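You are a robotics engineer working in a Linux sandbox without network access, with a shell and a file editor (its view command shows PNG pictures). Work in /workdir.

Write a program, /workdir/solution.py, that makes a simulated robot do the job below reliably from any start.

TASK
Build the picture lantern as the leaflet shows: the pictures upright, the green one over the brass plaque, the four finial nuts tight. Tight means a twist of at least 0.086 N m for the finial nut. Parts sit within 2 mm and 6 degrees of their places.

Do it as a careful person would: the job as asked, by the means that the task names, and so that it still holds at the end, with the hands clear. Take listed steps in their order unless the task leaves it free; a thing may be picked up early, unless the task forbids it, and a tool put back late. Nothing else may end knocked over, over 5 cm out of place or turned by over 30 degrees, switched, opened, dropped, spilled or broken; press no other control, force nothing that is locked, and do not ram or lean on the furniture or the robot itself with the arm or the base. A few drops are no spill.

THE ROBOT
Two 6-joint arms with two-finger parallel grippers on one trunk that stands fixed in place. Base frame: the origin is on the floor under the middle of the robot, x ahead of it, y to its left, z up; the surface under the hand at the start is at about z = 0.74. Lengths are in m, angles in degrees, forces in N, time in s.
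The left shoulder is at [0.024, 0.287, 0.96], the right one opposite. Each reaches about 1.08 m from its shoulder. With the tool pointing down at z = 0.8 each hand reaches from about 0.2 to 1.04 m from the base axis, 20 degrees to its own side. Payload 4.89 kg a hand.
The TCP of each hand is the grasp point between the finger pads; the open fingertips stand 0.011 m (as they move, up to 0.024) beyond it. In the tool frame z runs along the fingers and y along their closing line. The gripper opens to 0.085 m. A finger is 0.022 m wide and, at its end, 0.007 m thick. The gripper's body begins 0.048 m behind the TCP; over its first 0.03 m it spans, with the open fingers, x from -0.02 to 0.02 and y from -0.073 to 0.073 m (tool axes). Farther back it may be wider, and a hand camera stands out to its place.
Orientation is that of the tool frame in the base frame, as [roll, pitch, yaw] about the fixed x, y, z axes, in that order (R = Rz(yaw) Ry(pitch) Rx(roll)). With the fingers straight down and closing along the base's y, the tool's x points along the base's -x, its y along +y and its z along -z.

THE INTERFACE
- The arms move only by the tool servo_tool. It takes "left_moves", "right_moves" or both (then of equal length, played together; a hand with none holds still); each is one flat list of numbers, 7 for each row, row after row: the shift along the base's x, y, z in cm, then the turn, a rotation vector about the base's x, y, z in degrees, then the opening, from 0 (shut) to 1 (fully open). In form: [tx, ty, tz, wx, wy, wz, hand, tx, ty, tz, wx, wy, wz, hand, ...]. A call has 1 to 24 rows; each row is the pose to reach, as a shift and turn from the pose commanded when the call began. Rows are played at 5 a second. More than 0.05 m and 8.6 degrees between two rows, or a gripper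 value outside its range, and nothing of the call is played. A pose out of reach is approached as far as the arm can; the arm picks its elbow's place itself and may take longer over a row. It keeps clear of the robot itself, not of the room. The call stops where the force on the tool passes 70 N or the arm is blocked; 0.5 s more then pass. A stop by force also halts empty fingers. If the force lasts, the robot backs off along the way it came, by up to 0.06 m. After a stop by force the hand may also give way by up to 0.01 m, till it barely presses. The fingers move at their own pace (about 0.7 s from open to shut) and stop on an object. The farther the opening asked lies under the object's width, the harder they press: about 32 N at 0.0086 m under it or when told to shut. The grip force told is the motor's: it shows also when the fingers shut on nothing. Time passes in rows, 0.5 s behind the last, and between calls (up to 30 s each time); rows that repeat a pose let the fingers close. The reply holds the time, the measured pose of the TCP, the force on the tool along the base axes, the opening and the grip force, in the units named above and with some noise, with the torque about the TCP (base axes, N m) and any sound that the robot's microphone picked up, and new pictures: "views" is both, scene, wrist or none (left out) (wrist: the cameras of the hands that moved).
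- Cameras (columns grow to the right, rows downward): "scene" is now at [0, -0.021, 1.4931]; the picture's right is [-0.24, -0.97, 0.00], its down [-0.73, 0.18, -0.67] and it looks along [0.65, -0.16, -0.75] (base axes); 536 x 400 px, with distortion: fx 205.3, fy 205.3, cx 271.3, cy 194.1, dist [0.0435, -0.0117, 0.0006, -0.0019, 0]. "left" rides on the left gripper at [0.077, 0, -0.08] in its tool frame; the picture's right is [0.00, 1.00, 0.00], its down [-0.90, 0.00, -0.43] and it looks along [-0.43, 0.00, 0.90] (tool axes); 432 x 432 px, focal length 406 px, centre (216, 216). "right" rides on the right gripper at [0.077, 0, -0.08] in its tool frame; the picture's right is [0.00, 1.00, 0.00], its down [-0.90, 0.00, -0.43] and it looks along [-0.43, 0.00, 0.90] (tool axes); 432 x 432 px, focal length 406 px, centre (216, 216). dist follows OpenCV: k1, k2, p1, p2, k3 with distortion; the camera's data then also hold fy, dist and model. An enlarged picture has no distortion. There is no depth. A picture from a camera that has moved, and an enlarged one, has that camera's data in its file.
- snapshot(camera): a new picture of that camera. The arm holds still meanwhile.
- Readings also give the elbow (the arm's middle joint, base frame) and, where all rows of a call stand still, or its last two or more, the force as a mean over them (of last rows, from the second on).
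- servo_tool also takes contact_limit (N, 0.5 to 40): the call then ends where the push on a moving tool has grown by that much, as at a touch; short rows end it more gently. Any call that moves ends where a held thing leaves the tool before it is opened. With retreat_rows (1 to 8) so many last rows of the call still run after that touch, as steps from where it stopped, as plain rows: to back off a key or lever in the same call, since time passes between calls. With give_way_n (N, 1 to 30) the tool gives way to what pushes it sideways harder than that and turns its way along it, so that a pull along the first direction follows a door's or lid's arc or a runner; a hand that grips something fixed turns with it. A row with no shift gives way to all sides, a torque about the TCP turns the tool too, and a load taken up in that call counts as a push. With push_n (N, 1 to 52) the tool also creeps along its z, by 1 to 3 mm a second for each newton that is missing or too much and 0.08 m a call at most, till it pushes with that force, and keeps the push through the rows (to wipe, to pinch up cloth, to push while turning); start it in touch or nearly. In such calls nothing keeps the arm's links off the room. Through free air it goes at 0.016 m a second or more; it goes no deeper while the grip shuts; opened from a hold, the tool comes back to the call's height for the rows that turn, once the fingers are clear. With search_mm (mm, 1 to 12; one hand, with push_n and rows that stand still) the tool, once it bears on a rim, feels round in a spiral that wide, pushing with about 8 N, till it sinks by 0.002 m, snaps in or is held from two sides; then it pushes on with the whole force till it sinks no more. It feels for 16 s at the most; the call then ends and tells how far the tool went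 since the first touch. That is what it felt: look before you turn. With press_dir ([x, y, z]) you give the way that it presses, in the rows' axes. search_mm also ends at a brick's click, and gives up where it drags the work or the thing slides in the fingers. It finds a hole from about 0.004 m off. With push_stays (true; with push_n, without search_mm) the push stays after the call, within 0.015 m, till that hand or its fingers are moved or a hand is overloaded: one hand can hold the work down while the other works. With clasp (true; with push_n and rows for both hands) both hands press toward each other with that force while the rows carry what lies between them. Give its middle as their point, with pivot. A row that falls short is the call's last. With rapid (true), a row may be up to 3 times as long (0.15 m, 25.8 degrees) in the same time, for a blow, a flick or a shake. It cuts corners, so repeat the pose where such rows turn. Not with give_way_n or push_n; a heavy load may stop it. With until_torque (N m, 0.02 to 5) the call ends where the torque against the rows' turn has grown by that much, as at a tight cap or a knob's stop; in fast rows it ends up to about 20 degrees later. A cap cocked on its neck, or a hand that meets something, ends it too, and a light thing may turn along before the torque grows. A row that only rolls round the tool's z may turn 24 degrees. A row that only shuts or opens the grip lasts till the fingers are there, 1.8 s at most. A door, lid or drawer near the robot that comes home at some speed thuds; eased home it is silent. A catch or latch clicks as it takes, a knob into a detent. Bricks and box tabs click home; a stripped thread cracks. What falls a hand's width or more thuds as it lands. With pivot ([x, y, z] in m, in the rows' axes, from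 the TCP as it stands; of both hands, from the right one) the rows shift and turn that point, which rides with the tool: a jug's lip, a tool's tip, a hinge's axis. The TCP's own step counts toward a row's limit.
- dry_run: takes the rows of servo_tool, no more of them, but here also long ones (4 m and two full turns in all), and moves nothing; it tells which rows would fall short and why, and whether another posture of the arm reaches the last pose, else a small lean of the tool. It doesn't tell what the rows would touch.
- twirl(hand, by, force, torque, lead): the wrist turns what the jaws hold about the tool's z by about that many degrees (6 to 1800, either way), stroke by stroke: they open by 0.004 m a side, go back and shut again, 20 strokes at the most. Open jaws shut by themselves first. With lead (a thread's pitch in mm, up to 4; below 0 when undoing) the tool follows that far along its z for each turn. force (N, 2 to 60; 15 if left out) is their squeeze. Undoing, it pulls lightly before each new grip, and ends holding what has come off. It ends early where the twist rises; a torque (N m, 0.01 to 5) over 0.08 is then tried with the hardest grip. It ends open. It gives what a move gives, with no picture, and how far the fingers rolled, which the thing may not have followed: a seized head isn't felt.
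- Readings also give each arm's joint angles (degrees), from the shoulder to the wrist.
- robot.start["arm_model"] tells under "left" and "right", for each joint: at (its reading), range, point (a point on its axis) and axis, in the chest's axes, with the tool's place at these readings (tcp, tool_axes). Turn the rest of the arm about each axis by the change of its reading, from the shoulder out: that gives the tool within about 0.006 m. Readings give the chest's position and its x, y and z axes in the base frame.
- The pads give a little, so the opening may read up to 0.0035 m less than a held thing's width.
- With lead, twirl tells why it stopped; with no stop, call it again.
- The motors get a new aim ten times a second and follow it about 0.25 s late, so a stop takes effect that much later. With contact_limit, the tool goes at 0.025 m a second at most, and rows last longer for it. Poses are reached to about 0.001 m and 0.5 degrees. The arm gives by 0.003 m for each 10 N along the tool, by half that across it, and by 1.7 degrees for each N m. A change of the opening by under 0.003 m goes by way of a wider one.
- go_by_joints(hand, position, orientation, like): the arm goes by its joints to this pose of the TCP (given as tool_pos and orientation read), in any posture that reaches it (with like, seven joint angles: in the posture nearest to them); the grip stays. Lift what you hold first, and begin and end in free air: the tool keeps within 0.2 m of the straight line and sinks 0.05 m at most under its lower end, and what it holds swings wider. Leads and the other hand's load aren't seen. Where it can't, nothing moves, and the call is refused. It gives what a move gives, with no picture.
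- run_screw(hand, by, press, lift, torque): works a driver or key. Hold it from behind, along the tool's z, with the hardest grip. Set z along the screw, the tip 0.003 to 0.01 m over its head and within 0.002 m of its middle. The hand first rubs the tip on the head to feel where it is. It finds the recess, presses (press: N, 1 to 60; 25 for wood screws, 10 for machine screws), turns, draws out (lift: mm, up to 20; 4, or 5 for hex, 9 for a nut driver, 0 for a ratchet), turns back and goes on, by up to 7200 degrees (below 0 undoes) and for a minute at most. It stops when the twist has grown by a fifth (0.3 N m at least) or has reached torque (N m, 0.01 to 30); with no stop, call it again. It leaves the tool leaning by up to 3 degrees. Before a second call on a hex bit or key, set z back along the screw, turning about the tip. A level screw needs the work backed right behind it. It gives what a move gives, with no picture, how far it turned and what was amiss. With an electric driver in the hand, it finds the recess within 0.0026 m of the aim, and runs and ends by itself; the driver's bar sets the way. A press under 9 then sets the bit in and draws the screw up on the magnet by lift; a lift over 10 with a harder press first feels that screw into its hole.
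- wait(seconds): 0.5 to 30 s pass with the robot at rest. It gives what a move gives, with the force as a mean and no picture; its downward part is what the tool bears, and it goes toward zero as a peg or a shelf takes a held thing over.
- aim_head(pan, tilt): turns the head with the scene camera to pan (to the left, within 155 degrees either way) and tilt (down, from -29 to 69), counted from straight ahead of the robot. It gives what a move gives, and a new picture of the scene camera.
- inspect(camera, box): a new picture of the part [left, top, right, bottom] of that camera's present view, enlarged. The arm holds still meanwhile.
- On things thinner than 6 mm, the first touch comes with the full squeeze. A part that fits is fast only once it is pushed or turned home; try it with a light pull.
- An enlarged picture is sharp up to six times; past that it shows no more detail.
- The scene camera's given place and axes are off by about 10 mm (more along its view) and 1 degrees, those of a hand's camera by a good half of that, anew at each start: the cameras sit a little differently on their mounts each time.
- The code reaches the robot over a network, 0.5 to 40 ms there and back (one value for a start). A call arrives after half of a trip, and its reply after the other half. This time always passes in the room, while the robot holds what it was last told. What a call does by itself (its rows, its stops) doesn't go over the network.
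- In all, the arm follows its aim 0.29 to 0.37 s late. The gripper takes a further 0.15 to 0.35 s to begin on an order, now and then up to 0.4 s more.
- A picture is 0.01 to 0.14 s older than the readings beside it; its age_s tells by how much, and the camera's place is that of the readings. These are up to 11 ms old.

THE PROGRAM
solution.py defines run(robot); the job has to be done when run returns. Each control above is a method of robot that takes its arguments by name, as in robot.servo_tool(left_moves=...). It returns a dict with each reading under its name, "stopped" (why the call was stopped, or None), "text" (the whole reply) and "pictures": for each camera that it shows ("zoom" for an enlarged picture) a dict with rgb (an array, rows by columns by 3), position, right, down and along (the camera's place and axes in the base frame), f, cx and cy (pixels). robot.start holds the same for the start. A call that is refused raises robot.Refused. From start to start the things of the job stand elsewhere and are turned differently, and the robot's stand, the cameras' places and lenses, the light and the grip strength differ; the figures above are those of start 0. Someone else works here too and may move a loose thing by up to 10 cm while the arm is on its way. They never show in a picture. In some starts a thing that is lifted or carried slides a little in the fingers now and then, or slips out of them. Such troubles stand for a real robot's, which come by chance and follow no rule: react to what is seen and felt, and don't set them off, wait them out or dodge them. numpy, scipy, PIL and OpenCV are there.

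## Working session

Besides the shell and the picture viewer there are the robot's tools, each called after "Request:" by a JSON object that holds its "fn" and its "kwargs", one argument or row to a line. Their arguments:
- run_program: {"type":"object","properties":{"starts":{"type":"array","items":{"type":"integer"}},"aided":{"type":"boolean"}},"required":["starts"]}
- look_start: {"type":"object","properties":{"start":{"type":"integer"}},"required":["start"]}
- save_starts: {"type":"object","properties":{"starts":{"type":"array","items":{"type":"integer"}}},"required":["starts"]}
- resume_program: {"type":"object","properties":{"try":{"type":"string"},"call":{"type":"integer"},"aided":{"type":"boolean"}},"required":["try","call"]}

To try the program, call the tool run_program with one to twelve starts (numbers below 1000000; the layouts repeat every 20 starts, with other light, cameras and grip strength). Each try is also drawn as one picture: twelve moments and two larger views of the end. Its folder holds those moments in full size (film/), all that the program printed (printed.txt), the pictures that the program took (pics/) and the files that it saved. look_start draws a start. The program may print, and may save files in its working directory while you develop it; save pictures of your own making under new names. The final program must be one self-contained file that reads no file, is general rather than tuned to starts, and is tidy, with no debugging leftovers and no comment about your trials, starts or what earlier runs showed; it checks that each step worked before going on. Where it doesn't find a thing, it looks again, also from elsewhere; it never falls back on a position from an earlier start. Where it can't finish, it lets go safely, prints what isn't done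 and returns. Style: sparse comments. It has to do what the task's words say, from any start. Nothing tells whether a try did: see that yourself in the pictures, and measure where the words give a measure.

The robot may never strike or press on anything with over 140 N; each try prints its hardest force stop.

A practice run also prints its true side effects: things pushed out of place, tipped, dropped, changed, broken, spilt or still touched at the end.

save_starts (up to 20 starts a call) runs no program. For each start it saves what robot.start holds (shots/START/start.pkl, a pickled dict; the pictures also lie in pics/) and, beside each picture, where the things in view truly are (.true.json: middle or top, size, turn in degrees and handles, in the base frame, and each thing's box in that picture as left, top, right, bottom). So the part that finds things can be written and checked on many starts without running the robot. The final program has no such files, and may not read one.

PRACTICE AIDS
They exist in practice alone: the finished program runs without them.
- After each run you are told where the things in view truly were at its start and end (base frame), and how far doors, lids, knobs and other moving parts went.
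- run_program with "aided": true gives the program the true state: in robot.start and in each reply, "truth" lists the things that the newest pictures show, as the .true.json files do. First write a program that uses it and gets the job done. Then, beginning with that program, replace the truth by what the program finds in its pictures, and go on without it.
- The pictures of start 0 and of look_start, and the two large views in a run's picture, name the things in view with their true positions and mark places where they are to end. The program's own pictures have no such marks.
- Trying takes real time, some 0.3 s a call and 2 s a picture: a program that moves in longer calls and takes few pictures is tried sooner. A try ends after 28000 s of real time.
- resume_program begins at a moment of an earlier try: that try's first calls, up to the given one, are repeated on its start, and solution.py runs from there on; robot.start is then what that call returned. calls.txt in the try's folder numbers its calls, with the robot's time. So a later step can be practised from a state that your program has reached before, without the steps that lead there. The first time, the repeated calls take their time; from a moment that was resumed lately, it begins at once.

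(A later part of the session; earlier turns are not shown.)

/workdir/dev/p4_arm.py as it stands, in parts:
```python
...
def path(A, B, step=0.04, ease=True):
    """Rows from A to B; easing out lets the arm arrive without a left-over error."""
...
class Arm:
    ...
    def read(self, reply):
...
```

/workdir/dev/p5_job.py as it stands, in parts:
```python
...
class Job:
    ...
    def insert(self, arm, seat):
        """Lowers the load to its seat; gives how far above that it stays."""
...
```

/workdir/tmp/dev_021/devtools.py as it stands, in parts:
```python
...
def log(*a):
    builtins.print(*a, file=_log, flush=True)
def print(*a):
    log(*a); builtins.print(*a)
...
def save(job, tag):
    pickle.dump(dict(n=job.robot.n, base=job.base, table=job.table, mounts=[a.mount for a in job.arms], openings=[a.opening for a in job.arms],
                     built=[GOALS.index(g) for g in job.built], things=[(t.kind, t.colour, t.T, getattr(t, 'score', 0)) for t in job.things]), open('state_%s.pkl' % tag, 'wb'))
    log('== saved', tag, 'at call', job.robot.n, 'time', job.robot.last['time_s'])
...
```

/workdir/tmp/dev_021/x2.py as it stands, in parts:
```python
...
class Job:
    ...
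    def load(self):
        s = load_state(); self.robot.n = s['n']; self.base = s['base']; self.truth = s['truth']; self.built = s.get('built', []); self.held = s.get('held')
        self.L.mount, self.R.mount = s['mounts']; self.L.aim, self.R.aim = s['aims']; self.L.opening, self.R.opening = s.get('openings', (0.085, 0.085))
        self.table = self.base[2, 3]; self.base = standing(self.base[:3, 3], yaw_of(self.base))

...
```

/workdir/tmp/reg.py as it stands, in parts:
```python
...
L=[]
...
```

```bash
cd /workdir; cat dev/p2_view.py dev/p3_find.py
```

```text
# ---------------------------------------------------------------- pictures and edge fitting

class View:
    """One picture; mount is the correction to the place that its camera reports."""

    def __init__(self, picture, mount=None):
        self.rgb = np.asarray(picture['rgb'])  #dbg
        self.smooth = cv2.GaussianBlur(np.asarray(picture['rgb'], np.float32), (0, 0), 0.7)
        self.size = np.array(self.smooth.shape[1::-1])
        self.f = picture['f']
        self.centre = np.array([picture['cx'], picture['cy']]) - 0.5
        axes = np.column_stack([picture['right'], picture['down'], picture['along']])
        self.reported = pose(picture['position'], Rotation.from_matrix(axes).as_matrix())
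        self.mount = np.eye(4) if mount is None else mount
        self.blind = None
        self.arm = self.tool = self.fingers = None

    @property
    def camera(self):
        return self.reported @ self.mount

    def project(self, points):
        local = apply(inv(self.camera), points)
        return self.centre + self.f * local[..., :2] / np.maximum(local[..., 2:], 1e-3)

    def at_height(self, pixels, z):
        flat = (np.asarray(pixels, float) - self.centre) / self.f
        ray = np.concatenate([flat, np.ones_like(flat[..., :1])], -1) @ self.camera[:3, :3].T
        eye = self.camera[:3, 3]
        return eye + ray * (z - eye[2]) / np.minimum(ray[..., 2:], -1e-3)

    def shows(self, pixels, margin=3):
        inside = np.all((pixels >= margin) & (pixels <= self.size - 1 - margin), -1)
        if self.blind is not None:
            column, row = np.clip(pixels, 0, self.size - 1).astype(int).T
            inside &= self.blind[row, column].T == 0
        return inside

    def sample(self, pixels, image=None):
        image = self.smooth if image is None else image
        flat = np.asarray(pixels, np.float32).reshape(-1, 2)
        padded = np.resize(flat, (len(flat) // 256 + 1, 256, 2))
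        values = cv2.remap(image, padded, None, cv2.INTER_LINEAR, borderMode=cv2.BORDER_REPLICATE)
        return values.reshape((-1,) + image.shape[2:])[:len(flat)].reshape(np.shape(pixels)[:-1] + image.shape[2:])

    def footprint(self, shape, T, grow=0):
        """A mask of the pixels that the shape covers."""
        mask = np.zeros(self.smooth.shape[:2], np.uint8)
        for _, corners in shape.solids:
            pixels = np.clip(self.project(apply(T, corners)), -8000, 8000)
            cv2.fillConvexPoly(mask, cv2.convexHull(np.round(pixels).astype(np.int32)), 1)
        kernel = np.ones((2 * abs(grow) + 1,) * 2, np.uint8)
        return cv2.dilate(mask, kernel) if grow >= 0 else cv2.erode(mask, kernel)

    def motion(self, points, frame):
        """How the points' pixels move with a small shift and turn in that frame: points x 2 x 6."""
        x, y, z = apply(inv(self.camera), points).T
        slope = np.array([[z, 0 * z, -x], [0 * z, z, -y]]).transpose(2, 0, 1) * (self.f / z ** 2)[:, None, None]
        slope = slope @ self.camera[:3, :3].T @ frame[:3, :3]
        return np.concatenate([slope, np.cross(apply(inv(frame), points)[:, None], slope)], 2)


@lru_cache(maxsize=10)
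def edge_maps(view):
    """Edge strength (0 to 255) across each of eight directions, for three degrees of tolerance."""
    dx, dy = (cv2.Sobel(view.smooth, cv2.CV_32F, a, 1 - a, ksize=1) for a in (1, 0))
    xx, xy, yy = (np.sum(a * b, 2) for a, b in ((dx, dx), (dx, dy), (dy, dy)))
    strength = 255 * np.minimum(np.sqrt(xx + yy) / (view.smooth.mean(2) + 60) / 0.2, 1)
    direction = np.arctan2(2 * xy, xx - yy) / 2
    sharp = [(strength * np.cos(direction - k * np.pi / 8) ** 6).astype(np.uint8) for k in range(8)]
    maps = []
    for radius in (4, 2, 0):
        disc = cv2.getStructuringElement(cv2.MORPH_ELLIPSE, (2 * radius + 1,) * 2)
        layers = [cv2.GaussianBlur(cv2.dilate(layer, disc), (0, 0), 0.5 + radius / 2) for layer in sharp]
        maps.append(np.pad(layers, ((0, 0), (1, 1), (1, 1)), constant_values=38))
    return maps


def hidden(points, eye, shape, grow):
    """Which points the shape's solids, grown by that much, hide from the eye; all in the shape's frame."""
    covered = np.zeros(len(points), bool)
    for planes, _ in shape.solids:
        start = points @ planes[:, :3].T - planes[:, 3] - grow
        rate = planes[:, :3] @ eye - planes[:, 3] - grow - start
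        cross = -start / np.where(np.abs(rate) < 1e-12, 1e-12, rate)
        covered |= np.max(np.where(rate < 0, cross, 0), 1) < np.min(np.where(rate >= 0, cross, 1), 1)
    return covered


def in_sight(view, points, others, grow=0.7 * MM):
    seen = view.shows(view.project(points))
    for other, place in others:
        back = inv(place)
        seen[seen] = ~hidden(apply(back, points[seen]), apply(back, view.camera[:3, 3]), other, grow)
    return seen


def visible_edges(view, shape, T, others=(), spacing=4.0):
    """Points on the edges that the view shows, their pixels and the edges' normals there."""
    eye = apply(inv(T), view.camera[:3, 3])
    a, b, n1, n2, crease = np.split(shape.edges, [3, 6, 9, 12], 1)
    toward = unit(eye - (a + b) / 2)
    c1, c2 = np.sum(n1 * toward, 1), np.sum(n2 * toward, 1)
    keep = (c1 * c2 < 0) | ((crease[:, 0] > 0) & (np.minimum(c1, c2) > 0.12))
    a, b = a[keep], b[keep]
    lengths = np.minimum(np.linalg.norm(view.project(apply(T, b)) - view.project(apply(T, a)), axis=1), 600)
    ends = np.cumsum(lengths)
    marks = np.arange(spacing / 2, lengths.sum() - 1e-6, spacing)
    index = np.searchsorted(ends, marks)
    along = (b - a)[index]
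    local = b[index] - along * ((ends[index] - marks) / lengths[index])[:, None]
    points = apply(T, local)
    pixels = view.project(points)
    tangents = unit(view.project(apply(T, local + 1e-4 * unit(along))) - pixels)
    seen = ~hidden(local, eye, shape, -0.15 * MM) & in_sight(view, points, others)
    return points[seen], pixels[seen], (tangents @ QUARTER_TURN)[seen]


def find_edges(view, pixels, normals, reach):
    """Offsets to the likeliest edge along each normal, with weights (0 where there is none)."""
    steps = np.arange(-reach - 2, reach + 3)
    tangents = normals @ QUARTER_TURN
    line = pixels[:, None] + steps[None, :, None] * normals[:, None]
    profile = sum(view.sample(line + side * tangents[:, None]) for side in (-1.5, 0, 1.5)) / 3
    change = np.linalg.norm(profile[:, 2:] - profile[:, :-2], axis=2)
    left, middle, right, steps = change[:, :-2], change[:, 1:-1], change[:, 2:], steps[2:-2]
    strength = middle / (profile[:, 2:-2].mean(2) + 60)
    peaks = (middle >= left) & (middle > right) & (strength > 0.035)
    merit = np.where(peaks, np.minimum(strength, 0.35) * np.exp(-0.5 * (steps / (0.7 * reach)) ** 2), 0)
    pick = np.arange(len(pixels)), np.argmax(merit, 1)
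    left, middle, right = left[pick], middle[pick], right[pick]
    offset = steps[pick[1]] + 0.5 * (right - left) / np.maximum(2 * middle - left - right, 1e-6)
    found = merit[pick] > 0
    return np.where(found, offset, 0), np.where(found, np.minimum(strength[pick] / 0.15, 1), 0)


Fit = namedtuple('Fit', 'T score count')


def best_of(fits):
    return max(fits, key=lambda fit: fit.score, default=Fit(np.eye(4), 0.0, 0))


def freedom(x=0.0, y=0.0, z=0.0, about_x=0.0, about_y=0.0, about_z=0.0):
    """How far a pose may be off, given in mm and degrees."""
    return np.maximum(np.r_[np.multiply([x, y, z], MM), np.radians([about_x, about_y, about_z])], 1e-6)


def refine(views, shape, T, free, others=(), frame=None, reaches=(3, 2, 2), start=None, calibrate=False):
    """The pose near T whose edges lie on the pictured ones; with calibrate, the views' mount is fitted too."""
    frame = T if frame is None else frame
    x = np.zeros(6) if start is None else start.copy()
    mount = freedom(*[20] * 3, *[2] * 3) if calibrate else freedom() / 100
    drift = np.repeat([1e-3] + [1e-3 if calibrate else 0.12 for _ in views[1:]], 2) * MM
    stiffness = 1 / np.r_[free, mount, drift] ** 2
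    score, offset = 0.0, []
    for reach in reaches:
        moved = frame @ twist(x)
        rows = []
        for k, view in enumerate(views):
            points, pixels, normals = visible_edges(view, shape, moved @ inv(frame) @ T, others)
            if len(points):
                own = -np.einsum('pi,pij->pj', normals, view.motion(points, view.camera))
                rows.append(np.c_[np.einsum('pi,pij->pj', normals, view.motion(points, moved)), own,
                                  np.kron(np.eye(len(views))[k], own[:, :2]), np.transpose(find_edges(view, pixels, normals, reach))])
        if not rows:
            return Fit(T, 0.0, 0)
        rows = np.vstack(rows)
        J, offset, trust = rows[:, :-2], rows[:, -2], rows[:, -1]
        step = np.zeros(len(stiffness))
        for _ in range(6):
            weight = trust / (1 + ((offset - J @ step) / (0.25 * reach)) ** 2)
            pull = J.T @ (weight * offset) - stiffness * np.r_[x, np.zeros(len(step) - 6)]
            step = np.linalg.solve(J.T @ (J * weight[:, None]) + np.diag(stiffness), pull)
        x = untwist(twist(x) @ twist(step[:6]))
        if calibrate:
            for view in views:
                view.mount = view.mount @ twist(step[6:12])
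        score = np.mean(trust * np.exp(-0.5 * ((offset - J @ step) / 0.8) ** 2))
    return Fit(frame @ twist(x) @ inv(frame) @ T, score, len(offset))


def search(views, shape, T, free, others=(), frame=None, tries=4):
    """Like refine, but first tries poses all over the range that free allows."""
    frame = T if frame is None else frame
    random = np.random.default_rng(0)
    samples = []
    for view in views:
        points, pixels, normals = visible_edges(view, shape, T, others)
        every = slice(None, None, len(points) * len(views) // 260 + 1)
        layer = np.round(np.arctan2(normals[:, 1], normals[:, 0]) * 8 / np.pi).astype(int) % 8
        if len(points):
            samples.append((view, pixels[every], view.motion(points[every], frame), layer[every]))
    if not samples:
        return Fit(T, 0.0, 0)

    def merit(xs, level):
        total = 0
        for view, pixels, slopes, layer in samples:
            at = (xs @ slopes.reshape(-1, 6).T).reshape(len(xs), -1, 2) + pixels + 1.5
            at = np.clip(at, 0, view.size + 1).astype(np.int32)
            total = total + edge_maps(view)[level][layer, at[..., 1], at[..., 0]].sum(1, dtype=int)
        return total

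    slopes = np.concatenate([sample[2] for sample in samples]).reshape(-1, 6)
    metric = np.linalg.cholesky(2 * slopes.T @ slopes / len(slopes) + np.diag(1 / free ** 2))
    xs = random.uniform(-1, 1, (5000, 6)) * free
    for level, scatter, keep in ((0, 4, 60), (0, 2.5, 50), (1, 1.5, 40), (1, 1, 30), (2, 0.6, 20), (2, 0, tries)):
        xs = xs[np.argsort(-merit(xs, level))[:1200]]
        spots, best = xs @ metric, []
        while len(xs) and len(best) < keep:
            best.append(xs[0])
            apart = np.linalg.norm(spots - spots[0], axis=1) > max(scatter, 1.5)
            xs, spots = xs[apart], spots[apart]
        best = np.array(best)
        jitter = scatter * 0.6 * random.normal(size=(len(best) * 40, 6)) @ np.linalg.inv(metric)
        xs = np.vstack([best, np.clip(np.repeat(best, 40, 0) + jitter, -1.1 * free, 1.1 * free)])
    return best_of(refine(views, shape, T, free, others, frame, start=x) for x in best)


# ---------------------------------------------------------------- finding things by colour and outline

def colours(view):
    """Masks of the things' colours, judged against the blue of the table."""
    bluish = view.smooth[view.smooth[..., 2] > 1.12 * view.smooth[..., 0] + 2]
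    table = np.median(bluish, 0) if len(bluish) > 2000 else np.array([90.0, 107.0, 125.0])
    red, green, blue = np.log(view.smooth / table + 0.04).transpose(2, 0, 1)
    warm, lush = red - blue - 0.38, green - (red + blue) / 2
    return {
        'brown': (warm > 0) & (lush < -0.02) & (green < 0.3),
        'white': (np.abs(warm - 0.06) < 0.16) & (np.abs(lush) < 0.04) & (green > -0.15),
        'cream': (warm > 0.05) & (lush > 0.008) & (lush < 0.02 + 0.25 * warm) & (warm < 0.7) | (green < -1.2) & (lush > -0.03),
        'brass': (warm > 0.42) & (lush > 0.13 * warm) & (lush < 0.45 * warm),
        'yellow': (warm > 0.2) & (lush > 0.33 * warm) & (lush < 0.56 * warm),
        'green': (warm > -0.15) & (lush > 0.07) & (lush > 0.56 * warm),
        'orange': (warm > 0.4) & (lush < 0.28 * warm) & ((lush > -0.03) | (warm > 0.65)),
        'blue': (warm < -0.13) & ((lush + 0.13 * warm > -0.027) | (warm < -0.54) | (green + 1.5 * warm > -0.16)),
        'any': (warm > -0.16) | (lush + 0.13 * warm > -0.027) | (warm < -0.54),
    }


class Thing:
    def __init__(self, kind, colour, T, score=1.0):
        self.kind, self.colour, self.T, self.score = kind, colour, T, score
        self.shape = SHAPES[kind]

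    @property
    def middle(self):
        return apply(self.T, (0, 0, self.shape.corners[:, 2].max() / 2))

    def __str__(self):
        return f'{self.colour} {self.kind}' if self.kind == 'panel' else self.kind


class Survey:
    """Views of the table in which things are found one by one; what is found is then left out of them."""

    def __init__(self, views, table, known=(), enough=0.7):
        self.views, self.table, self.enough = views, table, enough
        self.colours = [colours(view) for view in views]
        for view in views:
            view.blind = view.footprint(view.fingers, view.tool, 6)
        self.open = [1 - view.blind for view in views]
        self.taken = []
        for shape, T in known:
            self.take(shape, T)

    def take(self, shape, T):
        self.taken.append((shape, T))
        for view, mask in zip(self.views, self.open):
            mask &= 1 - view.footprint(shape, T, 2)

    def keep_to_table(self):
        """Leaves out of the views what lies beyond the blue table top; gives the outline of that."""
        grid = np.stack(np.meshgrid(np.arange(0.1, 1.3, 0.01), np.arange(-1, 1, 0.01), [self.table], indexing='ij'), -1)[:, :, 0]
        hits, seen = self.votes(grid, 'any')
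        _, labels = cv2.connectedComponents(cv2.morphologyEx(np.uint8(2 * hits < seen), cv2.MORPH_OPEN, np.ones((3, 3))))
        top = labels == np.argmax(np.bincount(labels.ravel())[1:]) + 1
        outline = cv2.convexHull(np.float32(grid[top][:, :2]))[:, 0]
        slab = Shape().solid(outline / MM, -1, 0)
        for view, mask in zip(self.views, self.open):
            pixels = np.stack(np.meshgrid(*[np.arange(0, size, 4) for size in view.size]), -1)
            inside = slab.distance(view.at_height(pixels, self.table).reshape(-1, 3) - self.table * UP) < 0.005
            mask &= cv2.resize(np.uint8(inside).reshape(pixels.shape[:2]), mask.shape[::-1], interpolation=cv2.INTER_NEAREST)
        return outline

    def votes(self, points, colour):
        """In how many views each point has that colour, and in how many it is seen."""
        hits, seen = np.zeros((2,) + points.shape[:-1])
        for view, masks, mask in zip(self.views, self.colours, self.open):
            column, row = np.moveaxis(np.clip(view.project(points) + 1.5, 0, view.size + 1).astype(np.int32), -1, 0)
            verdict = np.pad(mask * (1 + masks[colour]), 1)[row, column]
            hits, seen = hits + (verdict == 2), seen + (verdict > 0)
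        return hits, seen

    def guesses(self, inner, outer, colour, count, swing=np.pi, tumble=0):
        """Poses at which the inner points have the colour and the outer ones have not; with tumble, at any height and tilt."""
        random = np.random.default_rng(0)
        points = np.vstack([inner, outer])
        radius = np.linalg.norm(inner[:, :2 + tumble], axis=1).max()
        spread = np.array([radius, radius, tumble * radius, 0.6 * swing, tumble * 1.5])
        apart = np.array([1, 1, tumble, tumble * radius / 2, radius / 2])

        def placed(xs, local):
            x, y, z, yaw, tilt = np.moveaxis(xs, -1, 0)
            side = (local[..., 1] + 1j * local[..., 2]) * np.exp(1j * tilt)
            flat = (local[..., 0] + 1j * side.real) * np.exp(1j * yaw)
            return np.stack([flat.real + x, flat.imag + y, side.imag + z + self.table], -1)

        def merit(xs):
            if len(xs) > 600:
                return np.r_[merit(xs[:600]), merit(xs[600:])]
            spots = placed(xs[:, None], points)
            hits, seen = self.votes(spots, colour)
            inside, outside = (np.s_[:, :len(inner)], np.s_[:, len(inner):])
            hits[inside] *= spots[inside][..., 2] > self.table
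            return hits[inside].sum(1) / (seen[inside].sum(1) + 60) - hits[outside].sum(1) / (seen[outside].sum(1) + 30) / (2 + tumble)

        seeds = []
        for view, masks, mask in zip(self.views, self.colours, self.open):
            _, labels = cv2.connectedComponents(cv2.morphologyEx(mask * masks[colour], cv2.MORPH_OPEN, np.ones((2, 2))))
            pixels = np.argwhere(labels)
            weights = np.bincount(labels.ravel())[labels[labels > 0]] ** -0.5
            if len(pixels):
                pixels = random.choice(pixels[:, ::-1], min(500, 2 * len(pixels)) * (1 + 2 * tumble), p=weights / weights.sum())
                xs = random.uniform((0, 0, 0, -swing, 0), (0, 0, 0.14 * tumble, swing, np.pi * tumble), (len(pixels), 5))
                xs[:, 2] *= random.uniform(size=len(xs))
                spots = placed(xs, random.choice(inner, len(pixels)))
                xs[:, :2] = (view.at_height(pixels, spots[:, 2:]) - spots)[:, :2]
                seeds.append(xs)
        if not seeds:
            return []
        xs = np.vstack(seeds)
        for scatter in np.repeat([0.3, 0.2, 0.1, 0.05, 0.03], 1 + tumble).tolist() + [0]:
            merits, best = merit(xs), []
            while merits.max() > 0.2 and len(best) < (3 * count + 10 if scatter else count):
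                best.append(xs[np.argmax(merits)])
                merits[np.linalg.norm((xs - best[-1]) * apart, axis=1) < max(0.3 * radius, 0.014 * (scatter <= 0.1 and not tumble))] = 0
            if not best:
                return []
            xs = np.vstack([best, np.repeat(best, 30, 0) + random.normal(size=(30 * len(best), 5)) * scatter * spread])
        return [standing((x, y, self.table + z), np.degrees(yaw)) @ turn('x', np.degrees(tilt)) for x, y, z, yaw, tilt in best]

    def confirm(self, shape, T, colour, free):
        """The edge fit near T in the views that show the place best, scored by edges and colour together."""
        points = apply(T, shape.filling[:200])
        shares = np.array([in_sight(view, points, self.taken).mean() for view in self.views])
        views = [self.views[k] for k in np.argsort(-shares)[:3] if shares[k] > self.enough * shares.max()]
        fit = search(views, shape, T, free, self.taken, standing(points.mean(0), yaw_of(T)), tries=2)
        return Fit(fit.T, fit.score * np.sqrt(self.share(shape, fit.T, colour)) * min(1, fit.count / 12), fit.count)

    def share(self, shape, T, colour):
        hits, seen = self.votes(apply(T, shape.filling[:200]), colour)
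        return hits.sum() / (seen.sum() + 40)

    def vacant(self, shape, T):
        points = apply(T, shape.filling[:200])
        return all(np.mean(other.distance(apply(inv(place), points)) < 0) < 0.35 for other, place in self.taken)

    def accept(self, kind, colour, fits, count, least=0.38):
        shape, found = SHAPES[kind], []
        for fit in sorted(fits, key=lambda fit: -fit.score):
            if fit.score > least and len(found) < count and self.vacant(shape, fit.T):
                found.append(Thing(kind, colour, fit.T, fit.score))
                self.take(shape, fit.T)
        return found

    def find(self, kind, colour, count):
        shape = SHAPES[kind]
        guesses = self.guesses(shape.filling[:80], ring_round(shape), colour, count + 2) if count else []
        fits = [self.confirm(shape, T, colour, freedom(5, 5, 0.5, 0, 0, 8)) for T in guesses]
        return self.accept(kind, colour, fits, count)

    def fit_fallen(self, kind, colour):
        """The best fit of a part in any attitude."""
        shape = SHAPES[kind]
        middle = shift(z=-shape.corners[:, 2].max() / 2)
        inner, outer = apply(middle, shape.filling[:80]), apply(middle, shape.frame[::len(shape.frame) // 50 + 1])
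        guesses = self.guesses(inner, outer * (1 + 0.005 / outer.max(0)), colour, 12, tumble=1)
        return self.fit_near(shape, [T @ middle for T in guesses], colour, freedom(5, 5, 5, 10, 8, 10))

    def fit_near(self, shape, starts, colour, free):
        """The best fit near the starts that sinks neither into the table nor into a known thing."""
        def possible(T):
            points = apply(T, shape.corners)
            depths = [other.distance(apply(inv(place), points)).min() for other, place in self.taken]
            return min(depths + [points[:, 2].min() - self.table]) > -0.006 and self.vacant(shape, T)

        return best_of(fit for fit in (self.confirm(shape, T, colour, free) for T in starts) if possible(fit.T))

    def tidy(self, kind, T):
        """Of the poses that look alike, the one that is easiest to work with; it does not sink into the table."""
        shape = SHAPES[kind]
        if kind == 'panel' and not self.picture_upright(T) or kind in ('post', 'tube') and (60 < tilt_of(T) < 90 or tilt_of(T) > 120):
            T = upended(shape, T)
        if kind in ('light', 'tube', 'nut'):
            T = T @ turn('z', -np.degrees(np.arctan2(T[2, 0], T[2, 1])))
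        return shift(z=max(0, self.table - apply(T, shape.corners)[:, 2].min())) @ T

    def picture_upright(self, T):
        """Whether the dark band under a panel's picture lies at the foot of that pose."""
        darkness = np.zeros(2)
        for view, (k, end) in product(self.views, enumerate((T, upended(SHAPES['panel'], T)))):
            face = np.sign(apply(inv(end), view.camera[:3, 3])[1]) * PANEL_THICKNESS / 2
            band, margin = (apply(end, np.array([[x, face, z] for x in range(-26, 27, 4)]) * MM) for z in (10.4, 3.6))
            seen = in_sight(view, band, self.taken) & in_sight(view, margin, self.taken)
            ratio = view.sample(view.project(band)).sum(1) / (view.sample(view.project(margin)).sum(1) + 1)
            darkness[k] += np.sum(0.78 - np.minimum(ratio[seen], 1)) * abs(view.camera[:3, 2] @ end[:3, 1])
        return darkness[0] + 0.2 * T[2, 2] > darkness[1]

    def find_leaflet(self):
        """Goes by the sheet's foot, which faces the robot."""
        shape, along = SHAPES['leaflet'], np.linspace(-0.205, 0.205, 40)
        inner = np.vstack([np.c_[np.full(40, 0.58 * z - 0.15), along, np.full(40, z)] for z in (0.006, 0.025)])
        outer = np.vstack([np.c_[np.full(40, -0.158), along, np.zeros(40)], inner[[0, 39, 40, 79] * 3] * (1, 1.08, 1)])
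        guesses = [T for T in self.guesses(inner, outer, 'white', 6, swing=0.4) if T[0, 3] > 0.6]
        fits = [self.confirm(shape, T, 'white', freedom(12, 40, 0, 0, 0, 3)) for T in guesses[:3]]
        return self.accept('leaflet', 'white', fits, 1, least=0.2)

    def find_holder(self, holder):
        """The rack or the board with the parts that stand in it."""
        shape = SHAPES[holder]
        kind, places, height, tints = HOLDERS[holder]
        best = 0, []
        for T in self.guesses(shape.filling[:80], ring_round(shape), 'any', 3):
            fit = self.confirm(shape, T, 'any', freedom(6, 6, 0.5, 0, 0, 3))
            slots = [fit.T @ shift(0, place * MM, height * MM) for place in places]
            filled = sum(max(self.share(SHAPES[kind], slot, tint) for tint in tints) for slot in slots)
            best = max(best, (fit.score + 0.25 * filled, fit, slots), key=lambda entry: entry[0])
        if best[0] < 0.4:
            return []
        _, fit, slots = best
        found = [Thing(holder, 'grey', fit.T, fit.score)]
        free = freedom(4, 8, 0.5, 2, 0, 3)
        for slot in slots:
            tint = max(tints, key=lambda tint: self.share(SHAPES[kind], slot, tint))
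            found += self.accept(kind, tint, [self.confirm(SHAPES[kind], slot, tint, free)], 1)
        self.take(shape, fit.T)
        return found


HOLDERS = {'rack': ('panel', RACK_SLOTS, RACK_FLOOR, ('blue', 'orange', 'yellow', 'green')),
           'board': ('post', BOARD_PEGS, BOARD_TOP, ('brown',))}


def upended(shape, T):
    return T @ shift(z=shape.corners[:, 2].max()) @ turn('x', 180)


def ring_round(shape):
    around = circle(1, sides=64)
    outline = shape.corners[:, :2]
    ring = outline[np.argmax(around @ outline.T, 1)] + 0.008 * around
    along = np.cumsum(np.linalg.norm(ring - np.roll(ring, 1, 0), axis=1))
    x, y = (np.interp(np.arange(40) / 40 * along[-1], along, column, period=along[-1]) for column in ring.T)
    return np.c_[x, y, np.full(40, 0.002)]
```

```bash
cd /workdir; sed -n 339,426p runs/025_start142/log.txt | cut -c1-210; ls runs/025_start142 | head -40
```

```text
PLAN roof  right cost 0.41 headings -1 -41 lean 0 call 474 911.1
   spot roof [-1.29 -0.32  0.02] mm [-0.   -0.   -0.09] deg 0.82 460
   settle [0.6] miss [ 0.574 -0.163 -0.071] angle 0.37
   spot roof [ 0.09 -0.14  0.  ] mm [ 0.    0.   -0.03] deg 0.79 416
   gripped 0.0182 [-0.56 -0.39  3.89] [ 0.27  0.06 -2.67] mm [-0.   -0.2   0.19] deg
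   base by right [0.09 0.09 0.02] mm [ 0.01 -0.01 -0.19] deg 0.86 177 fine [ 0.02 -0.04 -0.01] mm [0.   0.   0.03] deg 0.97 18
   base by left [-0.45  0.09 -0.18] mm [-0.01  0.12  0.16] deg 0.73 1188 fine [ 0.38 -0.09 -0.07] mm [ 0.    0.   -0.22] deg 0.65 157
   held change [-0.39 -0.3  -2.61] mm [-0.18  0.03  0.48] deg 0.72 643
   settle [0.41, 0.4, 0.29] miss [-0.286  0.059 -0.387] angle 0.26
   [492] servo_tool: stopped in row 15 (right hand): touch
   touch [-0.28  0.41 -0.33] mm [-0.09 -0.06  0.08] deg [-0.5 -0.1  0.5]
   face right -41.20052359691478 15 + 15 -10 0
   base by right [ 0.14  0.28 -0.58] mm [ 0.02 -0.03 -0.12] deg 0.66 357 fine [ 0.09 -0.02 -0.  ] mm [0.   0.01 0.11] deg 0.66 116
   base by left [-0.62  0.03 -0.06] mm [0.08 0.14 0.32] deg 0.77 915 fine [ 0.36  0.05 -0.09] mm [-0.   -0.   -0.17] deg 0.71 177
   placed [-0.43  0.3   0.11] mm [-0.08  0.17  0.19] deg 0.67 729
FAULT sits badly roof
!! sits badly
== saved built10 at call 497 time 952.4
PLAN roof  left cost 0.61 headings -41 -41 lean 0 call 497 952.4
   spot roof [-0.24 -0.45 -1.48] mm [-0.   -0.    0.13] deg 0.79 490
   settle [0.45] miss [-0.285  0.351 -0.448] angle 0.14
   spot roof [ 0.05  0.32 -0.3 ] mm [-0.   -0.   -0.06] deg 0.8 415
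   gripped 0.0182 [-0.31  0.22  3.47] [-0.68  0.18 -2.06] mm [-0.03 -0.08  0.09] deg
   base by left [-0.11 -0.   -0.02] mm [0.03 0.01 0.04] deg 0.79 214 fine [-0.04 -0.07 -0.02] mm [ 0.   -0.    0.04] deg 0.97 16
   base by right [ 0.5  -0.27  0.33] mm [-0.02 -0.2  -0.09] deg 0.56 965 fine [ 0.06  0.07 -0.1 ] mm [-0.    0.    0.18] deg 0.71 131
   held change [-0.19  0.14 -2.11] mm [-0.09 -0.08 -0.12] deg 0.8 652
   settle [0.74, 0.59, 0.21] miss [-0.163  0.128 -0.103] angle 0.22
   [515] servo_tool: stopped in row 14 (left hand): touch
   touch [ 0.34 -0.24  1.25] mm [-0.4  -0.23  0.01] deg [ 0.6 -1.   1. ]
   wiggled [0.05 0.71 1.45] mm [-0.4  -0.23  0.01] deg [-0.1  0.7  2.5]
   base by left [-0.13 -0.39  0.45] mm [0.06 0.09 0.15] deg 0.68 501 fine [-0.14  0.26 -0.19] mm [ 0.01  0.   -0.01] deg 0.72 147
   base by right [-1.   -0.24 -1.18] mm [ 0.02  0.02 -0.06] deg 0.65 674 fine [ 0.15 -0.11  0.07] mm [-0.01 -0.    0.03] deg 0.74 143
   placed [0.39 0.25 1.51] mm [-1.67 -0.26  0.19] deg 0.61 732
== saved built11 at call 521 time 994.2
PLAN nut  left cost 7.19 headings -2 -41 lean 0 call 521 994.2
   spot nut [-0.7   1.27  0.17] mm [-0.  0. -0.] deg 0.68 151
   settle [0.31] miss [-0.238  0.192  0.603] angle 0.12
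   spot nut [-0.43 -0.18  0.  ] mm [0. 0. 0.] deg 0.57 210
   gripped 0.0175 [-0.17 -0.07  0.09] [-0.14 -0.09 -0.1 ] mm [-0.   -0.1   0.06] deg
   base by left [ 0.86 -0.15  0.92] mm [-0.15 -0.11 -0.03] deg 0.61 393 fine [-0.28 -0.05 -0.03] mm [ 0.   -0.01  0.14] deg 0.85 16
   base by right [ 0.14 -0.17 -0.17] mm [-0.04 -0.1  -0.11] deg 0.53 810 fine [ 0.24 -0.05 -0.08] mm [-0.    0.    0.06] deg 0.82 117
   held change [ 0.52  0.3  -0.85] mm [-0.    0.02  0.  ] deg 0.78 39
   settle [0.72, 0.51, 0.19] miss [0.177 0.081 0.269] angle 0.32
   [538] servo_tool: stopped in row 6 (left hand): touch
   touch [0.44 0.01 3.53] mm [0.51 0.07 0.  ] deg [ 0.5 -0.9  1. ]
   [539] twirl: fingers rolled: 1030.0 | strokes: 7
   twirl 1800 [849.2  11.6 878.6] mm [179.3  -0.7   9.4] deg 0.0276 [ 0.04 -0.07  0.02] [-0.04 -0.01  0.01] 1094.4
   [540] twirl: fingers rolled: 900.0 | strokes: 6
   twirl 1800 [850.5  12.3 876.7] mm [179.6  -0.4   9.4] deg 0.0276 [ 0.31 -0.02  0.04] [0.01 0.   0.01] 1159.0
   [541] twirl: fingers rolled: 107.0 | strokes: 3 | stopped: the twist at the wrist rose to the torque asked for
   twirl 1800 [851.   11.4 875.9] mm [-179.9    0.8  138.8] deg 0.0264 [-0.21 -0.03 -0.03] [0.02 0.02 0.  ] 1184.0
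   base by left [-3.06  2.08  1.28] mm [-0.16 -0.01 -1.69] deg 0.55 915 fine [-0.13 -0.05 -0.21] mm [ 0.    0.   -0.08] deg 0.58 137
   base by right [-5.34  2.09  0.12] mm [-0.1  -0.05 -2.1 ] deg 0.56 990 fine [ 0.15 -0.21 -0.03] mm [0.   0.   0.25] deg 0.27 133
   placed [-0.08  0.26 -0.4 ] mm [-0.08  0.58 -0.12] deg 0.8 53
FAULT sits badly nut
!! sits badly
== saved built11 at call 546 time 1190.3
PLAN nut  left cost 11.41 headings 2 -42 lean 0 call 546 1190.3
!! travel left None [ 3.54  1.87 -1.44] mm [ 0.37 -0.66  1.31] deg to [851.22  10.3  981.27] mm [ 179.53    0.35 -177.58] deg call 547
!! travel left None [4.11 3.07 1.77] mm [-0.13 -0.45 -0.18] deg to [851.22  10.3  981.27] mm [ 179.53    0.35 -177.58] deg call 549
!! travel left None [7.05 2.   0.24] mm [ 0.37 -0.05  0.32] deg to [851.22  10.3  981.27] mm [ 179.53    0.35 -177.58] deg call 551
   spot nut [ 0.23 -0.61 -0.06] mm [ 0. -0.  0.] deg 0.49 191
   settle [0.55] miss [-0.007  0.546 -0.423] angle 0.06
   spot nut [-0.19  0.12 -0.63] mm [ 0. -0. -0.] deg 0.43 210
   [557] twirl: fingers rolled: -850.0 | strokes: 6
   twirl -1800 [852.9  12.7 880.4] mm [180.    0.5 -47.9] deg 0.0278 [ 0.25 -0.08 -0.02] [ 0.01  0.04 -0.03] 1282.8
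   [558] twirl: fingers rolled: -720.0 | strokes: 5
   twirl -1800 [854.   13.6 881.4] mm [179.4   0.5 -48.4] deg 0.0278 [ 0.    0.31 -0.2 ] [ 0.02 -0.03 -0.01] 1346.0
   [559] twirl: fingers rolled: -540.0 | strokes: 4 | stopped: it has come off its thread and is still held
   twirl -1800 [855.5  12.5 888.2] mm [179.7   0.  -48.5] deg 0.0175 [ 0.2 -0.4  1. ] [-0.02  0.01 -0.02] 1392.8
   gripped 0.0175 [ 0.15  0.13 -0.03] [-5.12  0.99 -9.89] mm [  -0.87    0.24 -129.08] deg
   base by left [-4.28  3.34  0.07] mm [-0.02 -0.06  0.7 ] deg 0.62 376 fine [ 0.06  0.06 -0.01] mm [-0.    0.   -0.11] deg 0.44 21
   base by right [-4.75  2.55  0.97] mm [ 0.02 -0.13 -0.14] deg 0.52 962 fine [ 1.27  0.05 -0.63] mm [0.   0.02 0.58] deg 0.77 161
   held change [-1.67  1.15 -2.09] mm [-0.    0.01  0.08] deg 0.88 39
   settle [0.15] miss [-0.036  0.143  0.148] angle 0.24
   [569] servo_tool: stopped in row 6 (left hand): touch
   touch [0.06 0.52 3.87] mm [-0.04  0.01  0.  ] deg [1.  0.5 0.6]
   [570] twirl: fingers rolled: 1030.0 | strokes: 7
   twirl 1800 [801.4 -46.8 881.6] mm [179.4   0.    7.9] deg 0.0267 [ 0.12 -0.04  0.02] [ 0.   -0.01  0.01] 1477.6
   [571] twirl: fingers rolled: 900.0 | strokes: 6
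   twirl 1800 [802.2 -47.4 879.2] mm [-179.6    0.3    8.3] deg 0.0267 [-0.57 -0.06 -0.06] [0.01 0.03 0.  ] 1540.8
   [572] twirl: fingers rolled: 37.0 | strokes: 2 | stopped: the twist at the wrist rose to the torque asked for
   twirl 1800 [801.4 -47.7 879.2] mm [-179.9   -0.3 -170.5] deg 0.0267 [-0.08  0.14  0.03] [0.   0.04 0.01] 1564.0
   base by left [1.39 0.05 0.47] mm [ 0.06 -0.05 -0.4 ] deg 0.57 1119 fine [ 0.   -0.11 -0.16] mm [-0.01  0.01  0.04] deg 0.72 167
   base by right [ 1.02 -0.15  0.95] mm [ 0.1   0.07 -0.87] deg 0.51 1058 fine [ 0.88  0.17 -0.5 ] mm [-0.01  0.01  0.3 ] deg 0.64 167
   placed [0.06 0.16 0.66] mm [-0.07  0.2   0.23] deg 0.83 69
== saved built12 at call 577 time 1570.1
FAULT relay nut
calls.txt
film
film.png
log.txt
pics
printed.txt
solution.py
state_built0.pkl
state_built1.pkl
state_built10.pkl
state_built11.pkl
state_built12.pkl
state_built13.pkl
state_built14.pkl
state_built15.pkl
state_built2.pkl
state_built3.pkl
state_built4.pkl
state_built5.pkl
state_built6.pkl
state_built7.pkl
state_built8.pkl
state_built9.pkl
state_ready.pkl
views.pkl
```

```bash
cd /workdir; cat dev/lib.py; cat > tmp/v1.py <<'E'
import sys,pickle; sys.path.insert(0,'dev')
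import numpy as np, cv2
from PIL import Image
f=open('runs/025_start142/views.pkl','rb'); L=[]
while True:
    try: L.append(pickle.load(f))
    except EOFError: break
sel=[v for v in L if v['tag']=='check roof']+[v for v in L if v['tag']=='check nut'][-2:]
print([(v['tag'],v['n'],v['arm'],v['rgb'].shape) for v in sel])
ims=[cv2.resize(v['rgb'],(640,640),interpolation=cv2.INTER_CUBIC) for v in sel]
Image.fromarray(np.vstack([np.hstack(ims[0::2]),np.hstack(ims[1::2])])).save('tmp/a.png')
E
python3 tmp/v1.py
```

```text
import glob,pickle,sys,time
for _f in sorted(glob.glob('/workdir/dev/p[0-9]_*.py')): exec(compile(open(_f).read(),_f,'exec'))
np.set_printoptions(precision=3,suppress=True,linewidth=170)
def overlay(view,items,scale=2,reach=0,others=()):
    im=cv2.resize(view.rgb.astype(np.uint8),None,fx=scale,fy=scale,interpolation=cv2.INTER_CUBIC)
    for sh,T in items:
        P,px,n=visible_edges(view,sh,T,others)
        for p in px: cv2.circle(im,tuple(np.round(((p+0.5)*scale-0.5)*16).astype(int)),12,(0,255,0),-1,cv2.LINE_AA,4)
    return im
def tile(ims,out='/workdir/tmp/a.png',cols=2):
    h=max(i.shape[0] for i in ims);w=max(i.shape[1] for i in ims)
    I=[np.pad(i,((0,h-i.shape[0]),(0,w-i.shape[1]),(0,0))) for i in ims]
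    while len(I)%cols: I.append(I[0]*0)
    cv2.imwrite(out,np.vstack([np.hstack(I[i:i+cols]) for i in range(0,len(I),cols)])[:,:,::-1])
def load_views(path):
    out=[]
    f=open(path,'rb'); D=[]
    while True:
        try: d=pickle.load(f)
        except EOFError: break
        D+=d if isinstance(d,list) else [d]
    for d in D:
        v=View(dict(rgb=d['rgb'],f=d['f'],cx=d['centre'][0]+.5,cy=d['centre'][1]+.5,right=d['reported'][:3,0],down=d['reported'][:3,1],along=d['reported'][:3,2],position=d['reported'][:3,3]),d['mount'])
        v.tool=d['tool']; v.d=d; v.tag=d['tag']; out.append(v)
        v.others=[]
        for so,T in d.get('others',()):
            sh=Shape(); sh.solids=so; v.others.append((sh,T))
        v.items=[(SHAPES[k],T) for k,T in d.get('items',())]
    return out
def fmt(T):
    return '%s mm %s deg' % (np.round(T[:3, 3] * 1000, 2), np.round(Rotation.from_matrix(T[:3, :3]).as_euler('xyz', degrees=True), 2))

def show(V,cols=4,scale=1,marks=True):
    ims=[]
    for v in V:
        im=overlay(v,v.items if marks else [],scale,others=v.others); cv2.putText(im,v.tag,(5,15),0,0.5,(255,255,0),1); ims.append(im)
    tile(ims,cols=cols)
def last(): return sorted(glob.glob('/workdir/runs/*'))[-1]
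[('check roof', 497, 'right', (432, 432, 3)), ('check roof', 497, 'left', (432, 432, 3)), ('check roof', 521, 'left', (432, 432, 3)), ('check roof', 521, 'right', (432, 432, 3)), ('check nut', 672, 'right', (432, 432, 3)), ('check nut', 672, 'left', (432, 432, 3))]
```

View /workdir/tmp/a.png

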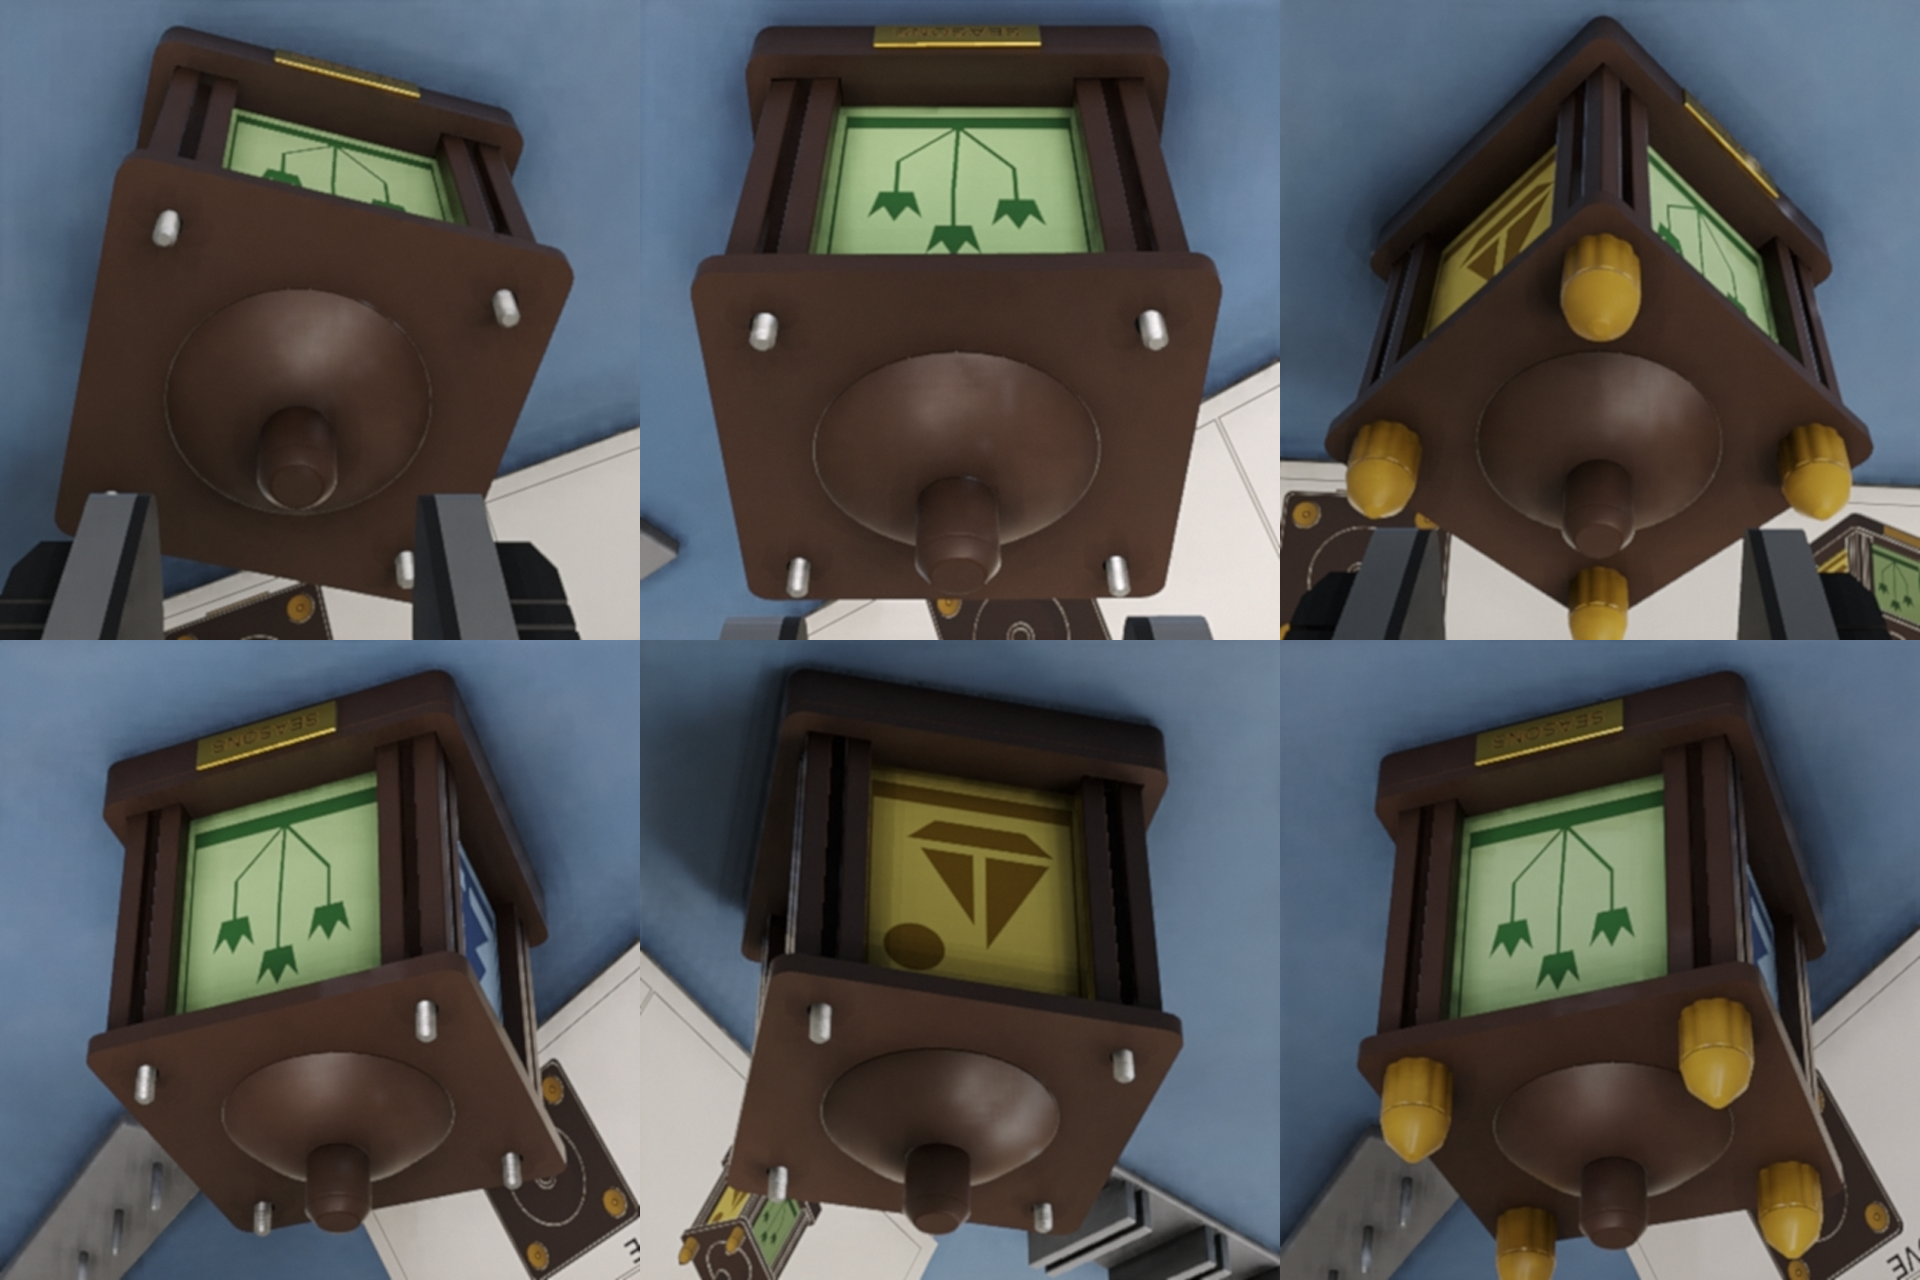

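```bash
cd /workdir; cat > tmp/turns.py <<'E'
import glob,re,sys
for d in sorted(glob.glob('runs/*')):
    if d[5:8] < (sys.argv[1] if len(sys.argv)>1 else '000'): continue
    try: t=open(d+'/log.txt').read()
    except: continue
    tot=[];c=0
    for m in re.finditer(r'twirl: fingers rolled: ([-\d.]+)(.*)',t):
        v=float(m.group(1))
        if v<0: continue
        c+=v
        if 'stopped' in m.group(2): tot.append('%d%s'%(c,'' if 'torque asked' in m.group(2) else '?')); c=0
    roof=re.findall(r'PLAN roof.*?placed (\[.*?\]) mm (\[.*?\])',t,re.S)
    if tot: print(d[5:],' '.join(tot),roof[-1] if roof else '')
E
python3 tmp/turns.py
```

```text
016_start9 0? 0? 0? 0? 0? 
018_start102 2158 2158 2170 2158 ('[0.28 0.14 0.5 ]', '[0.03 0.09 0.18]')
018_start109 2179 2153 2163 2163 ('[-0.19 -0.48  0.72]', '[0.04 0.01 0.42]')
020_start110 2116 2171 ('[-0.12  0.44  0.18]', '[-0.02  0.06  0.21]')
020_start111 2172 2149 2139 2149 ('[-0.07  0.68 -0.49]', '[-0.09 -0.3  -0.21]')
020_start112 2181 2161 2161 2166 ('[-0.55  0.06  0.  ]', '[-0.04  0.18 -0.11]')
020_start115 2173 2163 2164 2151 ('[0.25 0.05 0.13]', '[-0.08  0.13  0.15]')
020_start117 2151 2166 2166 2166 ('[-0.58  0.24 -0.4 ]', '[-0.13  0.11  0.41]')
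020_start124 2183 2173 2157 2169 ('[-0.01  0.32 -0.27]', '[ 0.14  0.09 -0.36]')
022_start132 2161 2161 2161 2168 ('[-0.08  0.61 -0.15]', '[-0.15  0.03  0.03]')
022_start133 2167 2151 2151 2153 ('[ 0.53  0.14 -0.56]', '[ 0.17 -0.13 -0.17]')
022_start134 2136 2160 2137 2136 ('[-0.03 -0.27 -0.31]', '[-0.02  0.21 -0.1 ]')
024_start137 1197 ('[0.01 0.97 1.4 ]', '[ 1.64 -0.01 -0.14]')
024_start138 2171 2180 2165 2171 2186 ('[ 0.13 -0.37 -0.  ]', '[0.03 0.11 0.08]')
024_start139 2181 ('[-0.24  0.3  -0.18]', '[ 0.08 -0.05 -0.08]')
025_start140 2150 2166 2176 2161 2171 ('[ 0.28 -0.18 -0.5 ]', '[0.02 0.11 0.11]')
025_start141 2184 2171 2158 2168 2168 ('[-0.06 -0.04  0.39]', '[ 0.01 -0.06 -0.63]')
025_start142 2037 1967 2155 2180 2166 ('[0.39 0.25 1.51]', '[-1.67 -0.26  0.19]')
025_start143 2171 2170 2161 2170 2170 ('[ 0.3  -0.48 -0.59]', '[ 0.2   0.   -0.04]')
```

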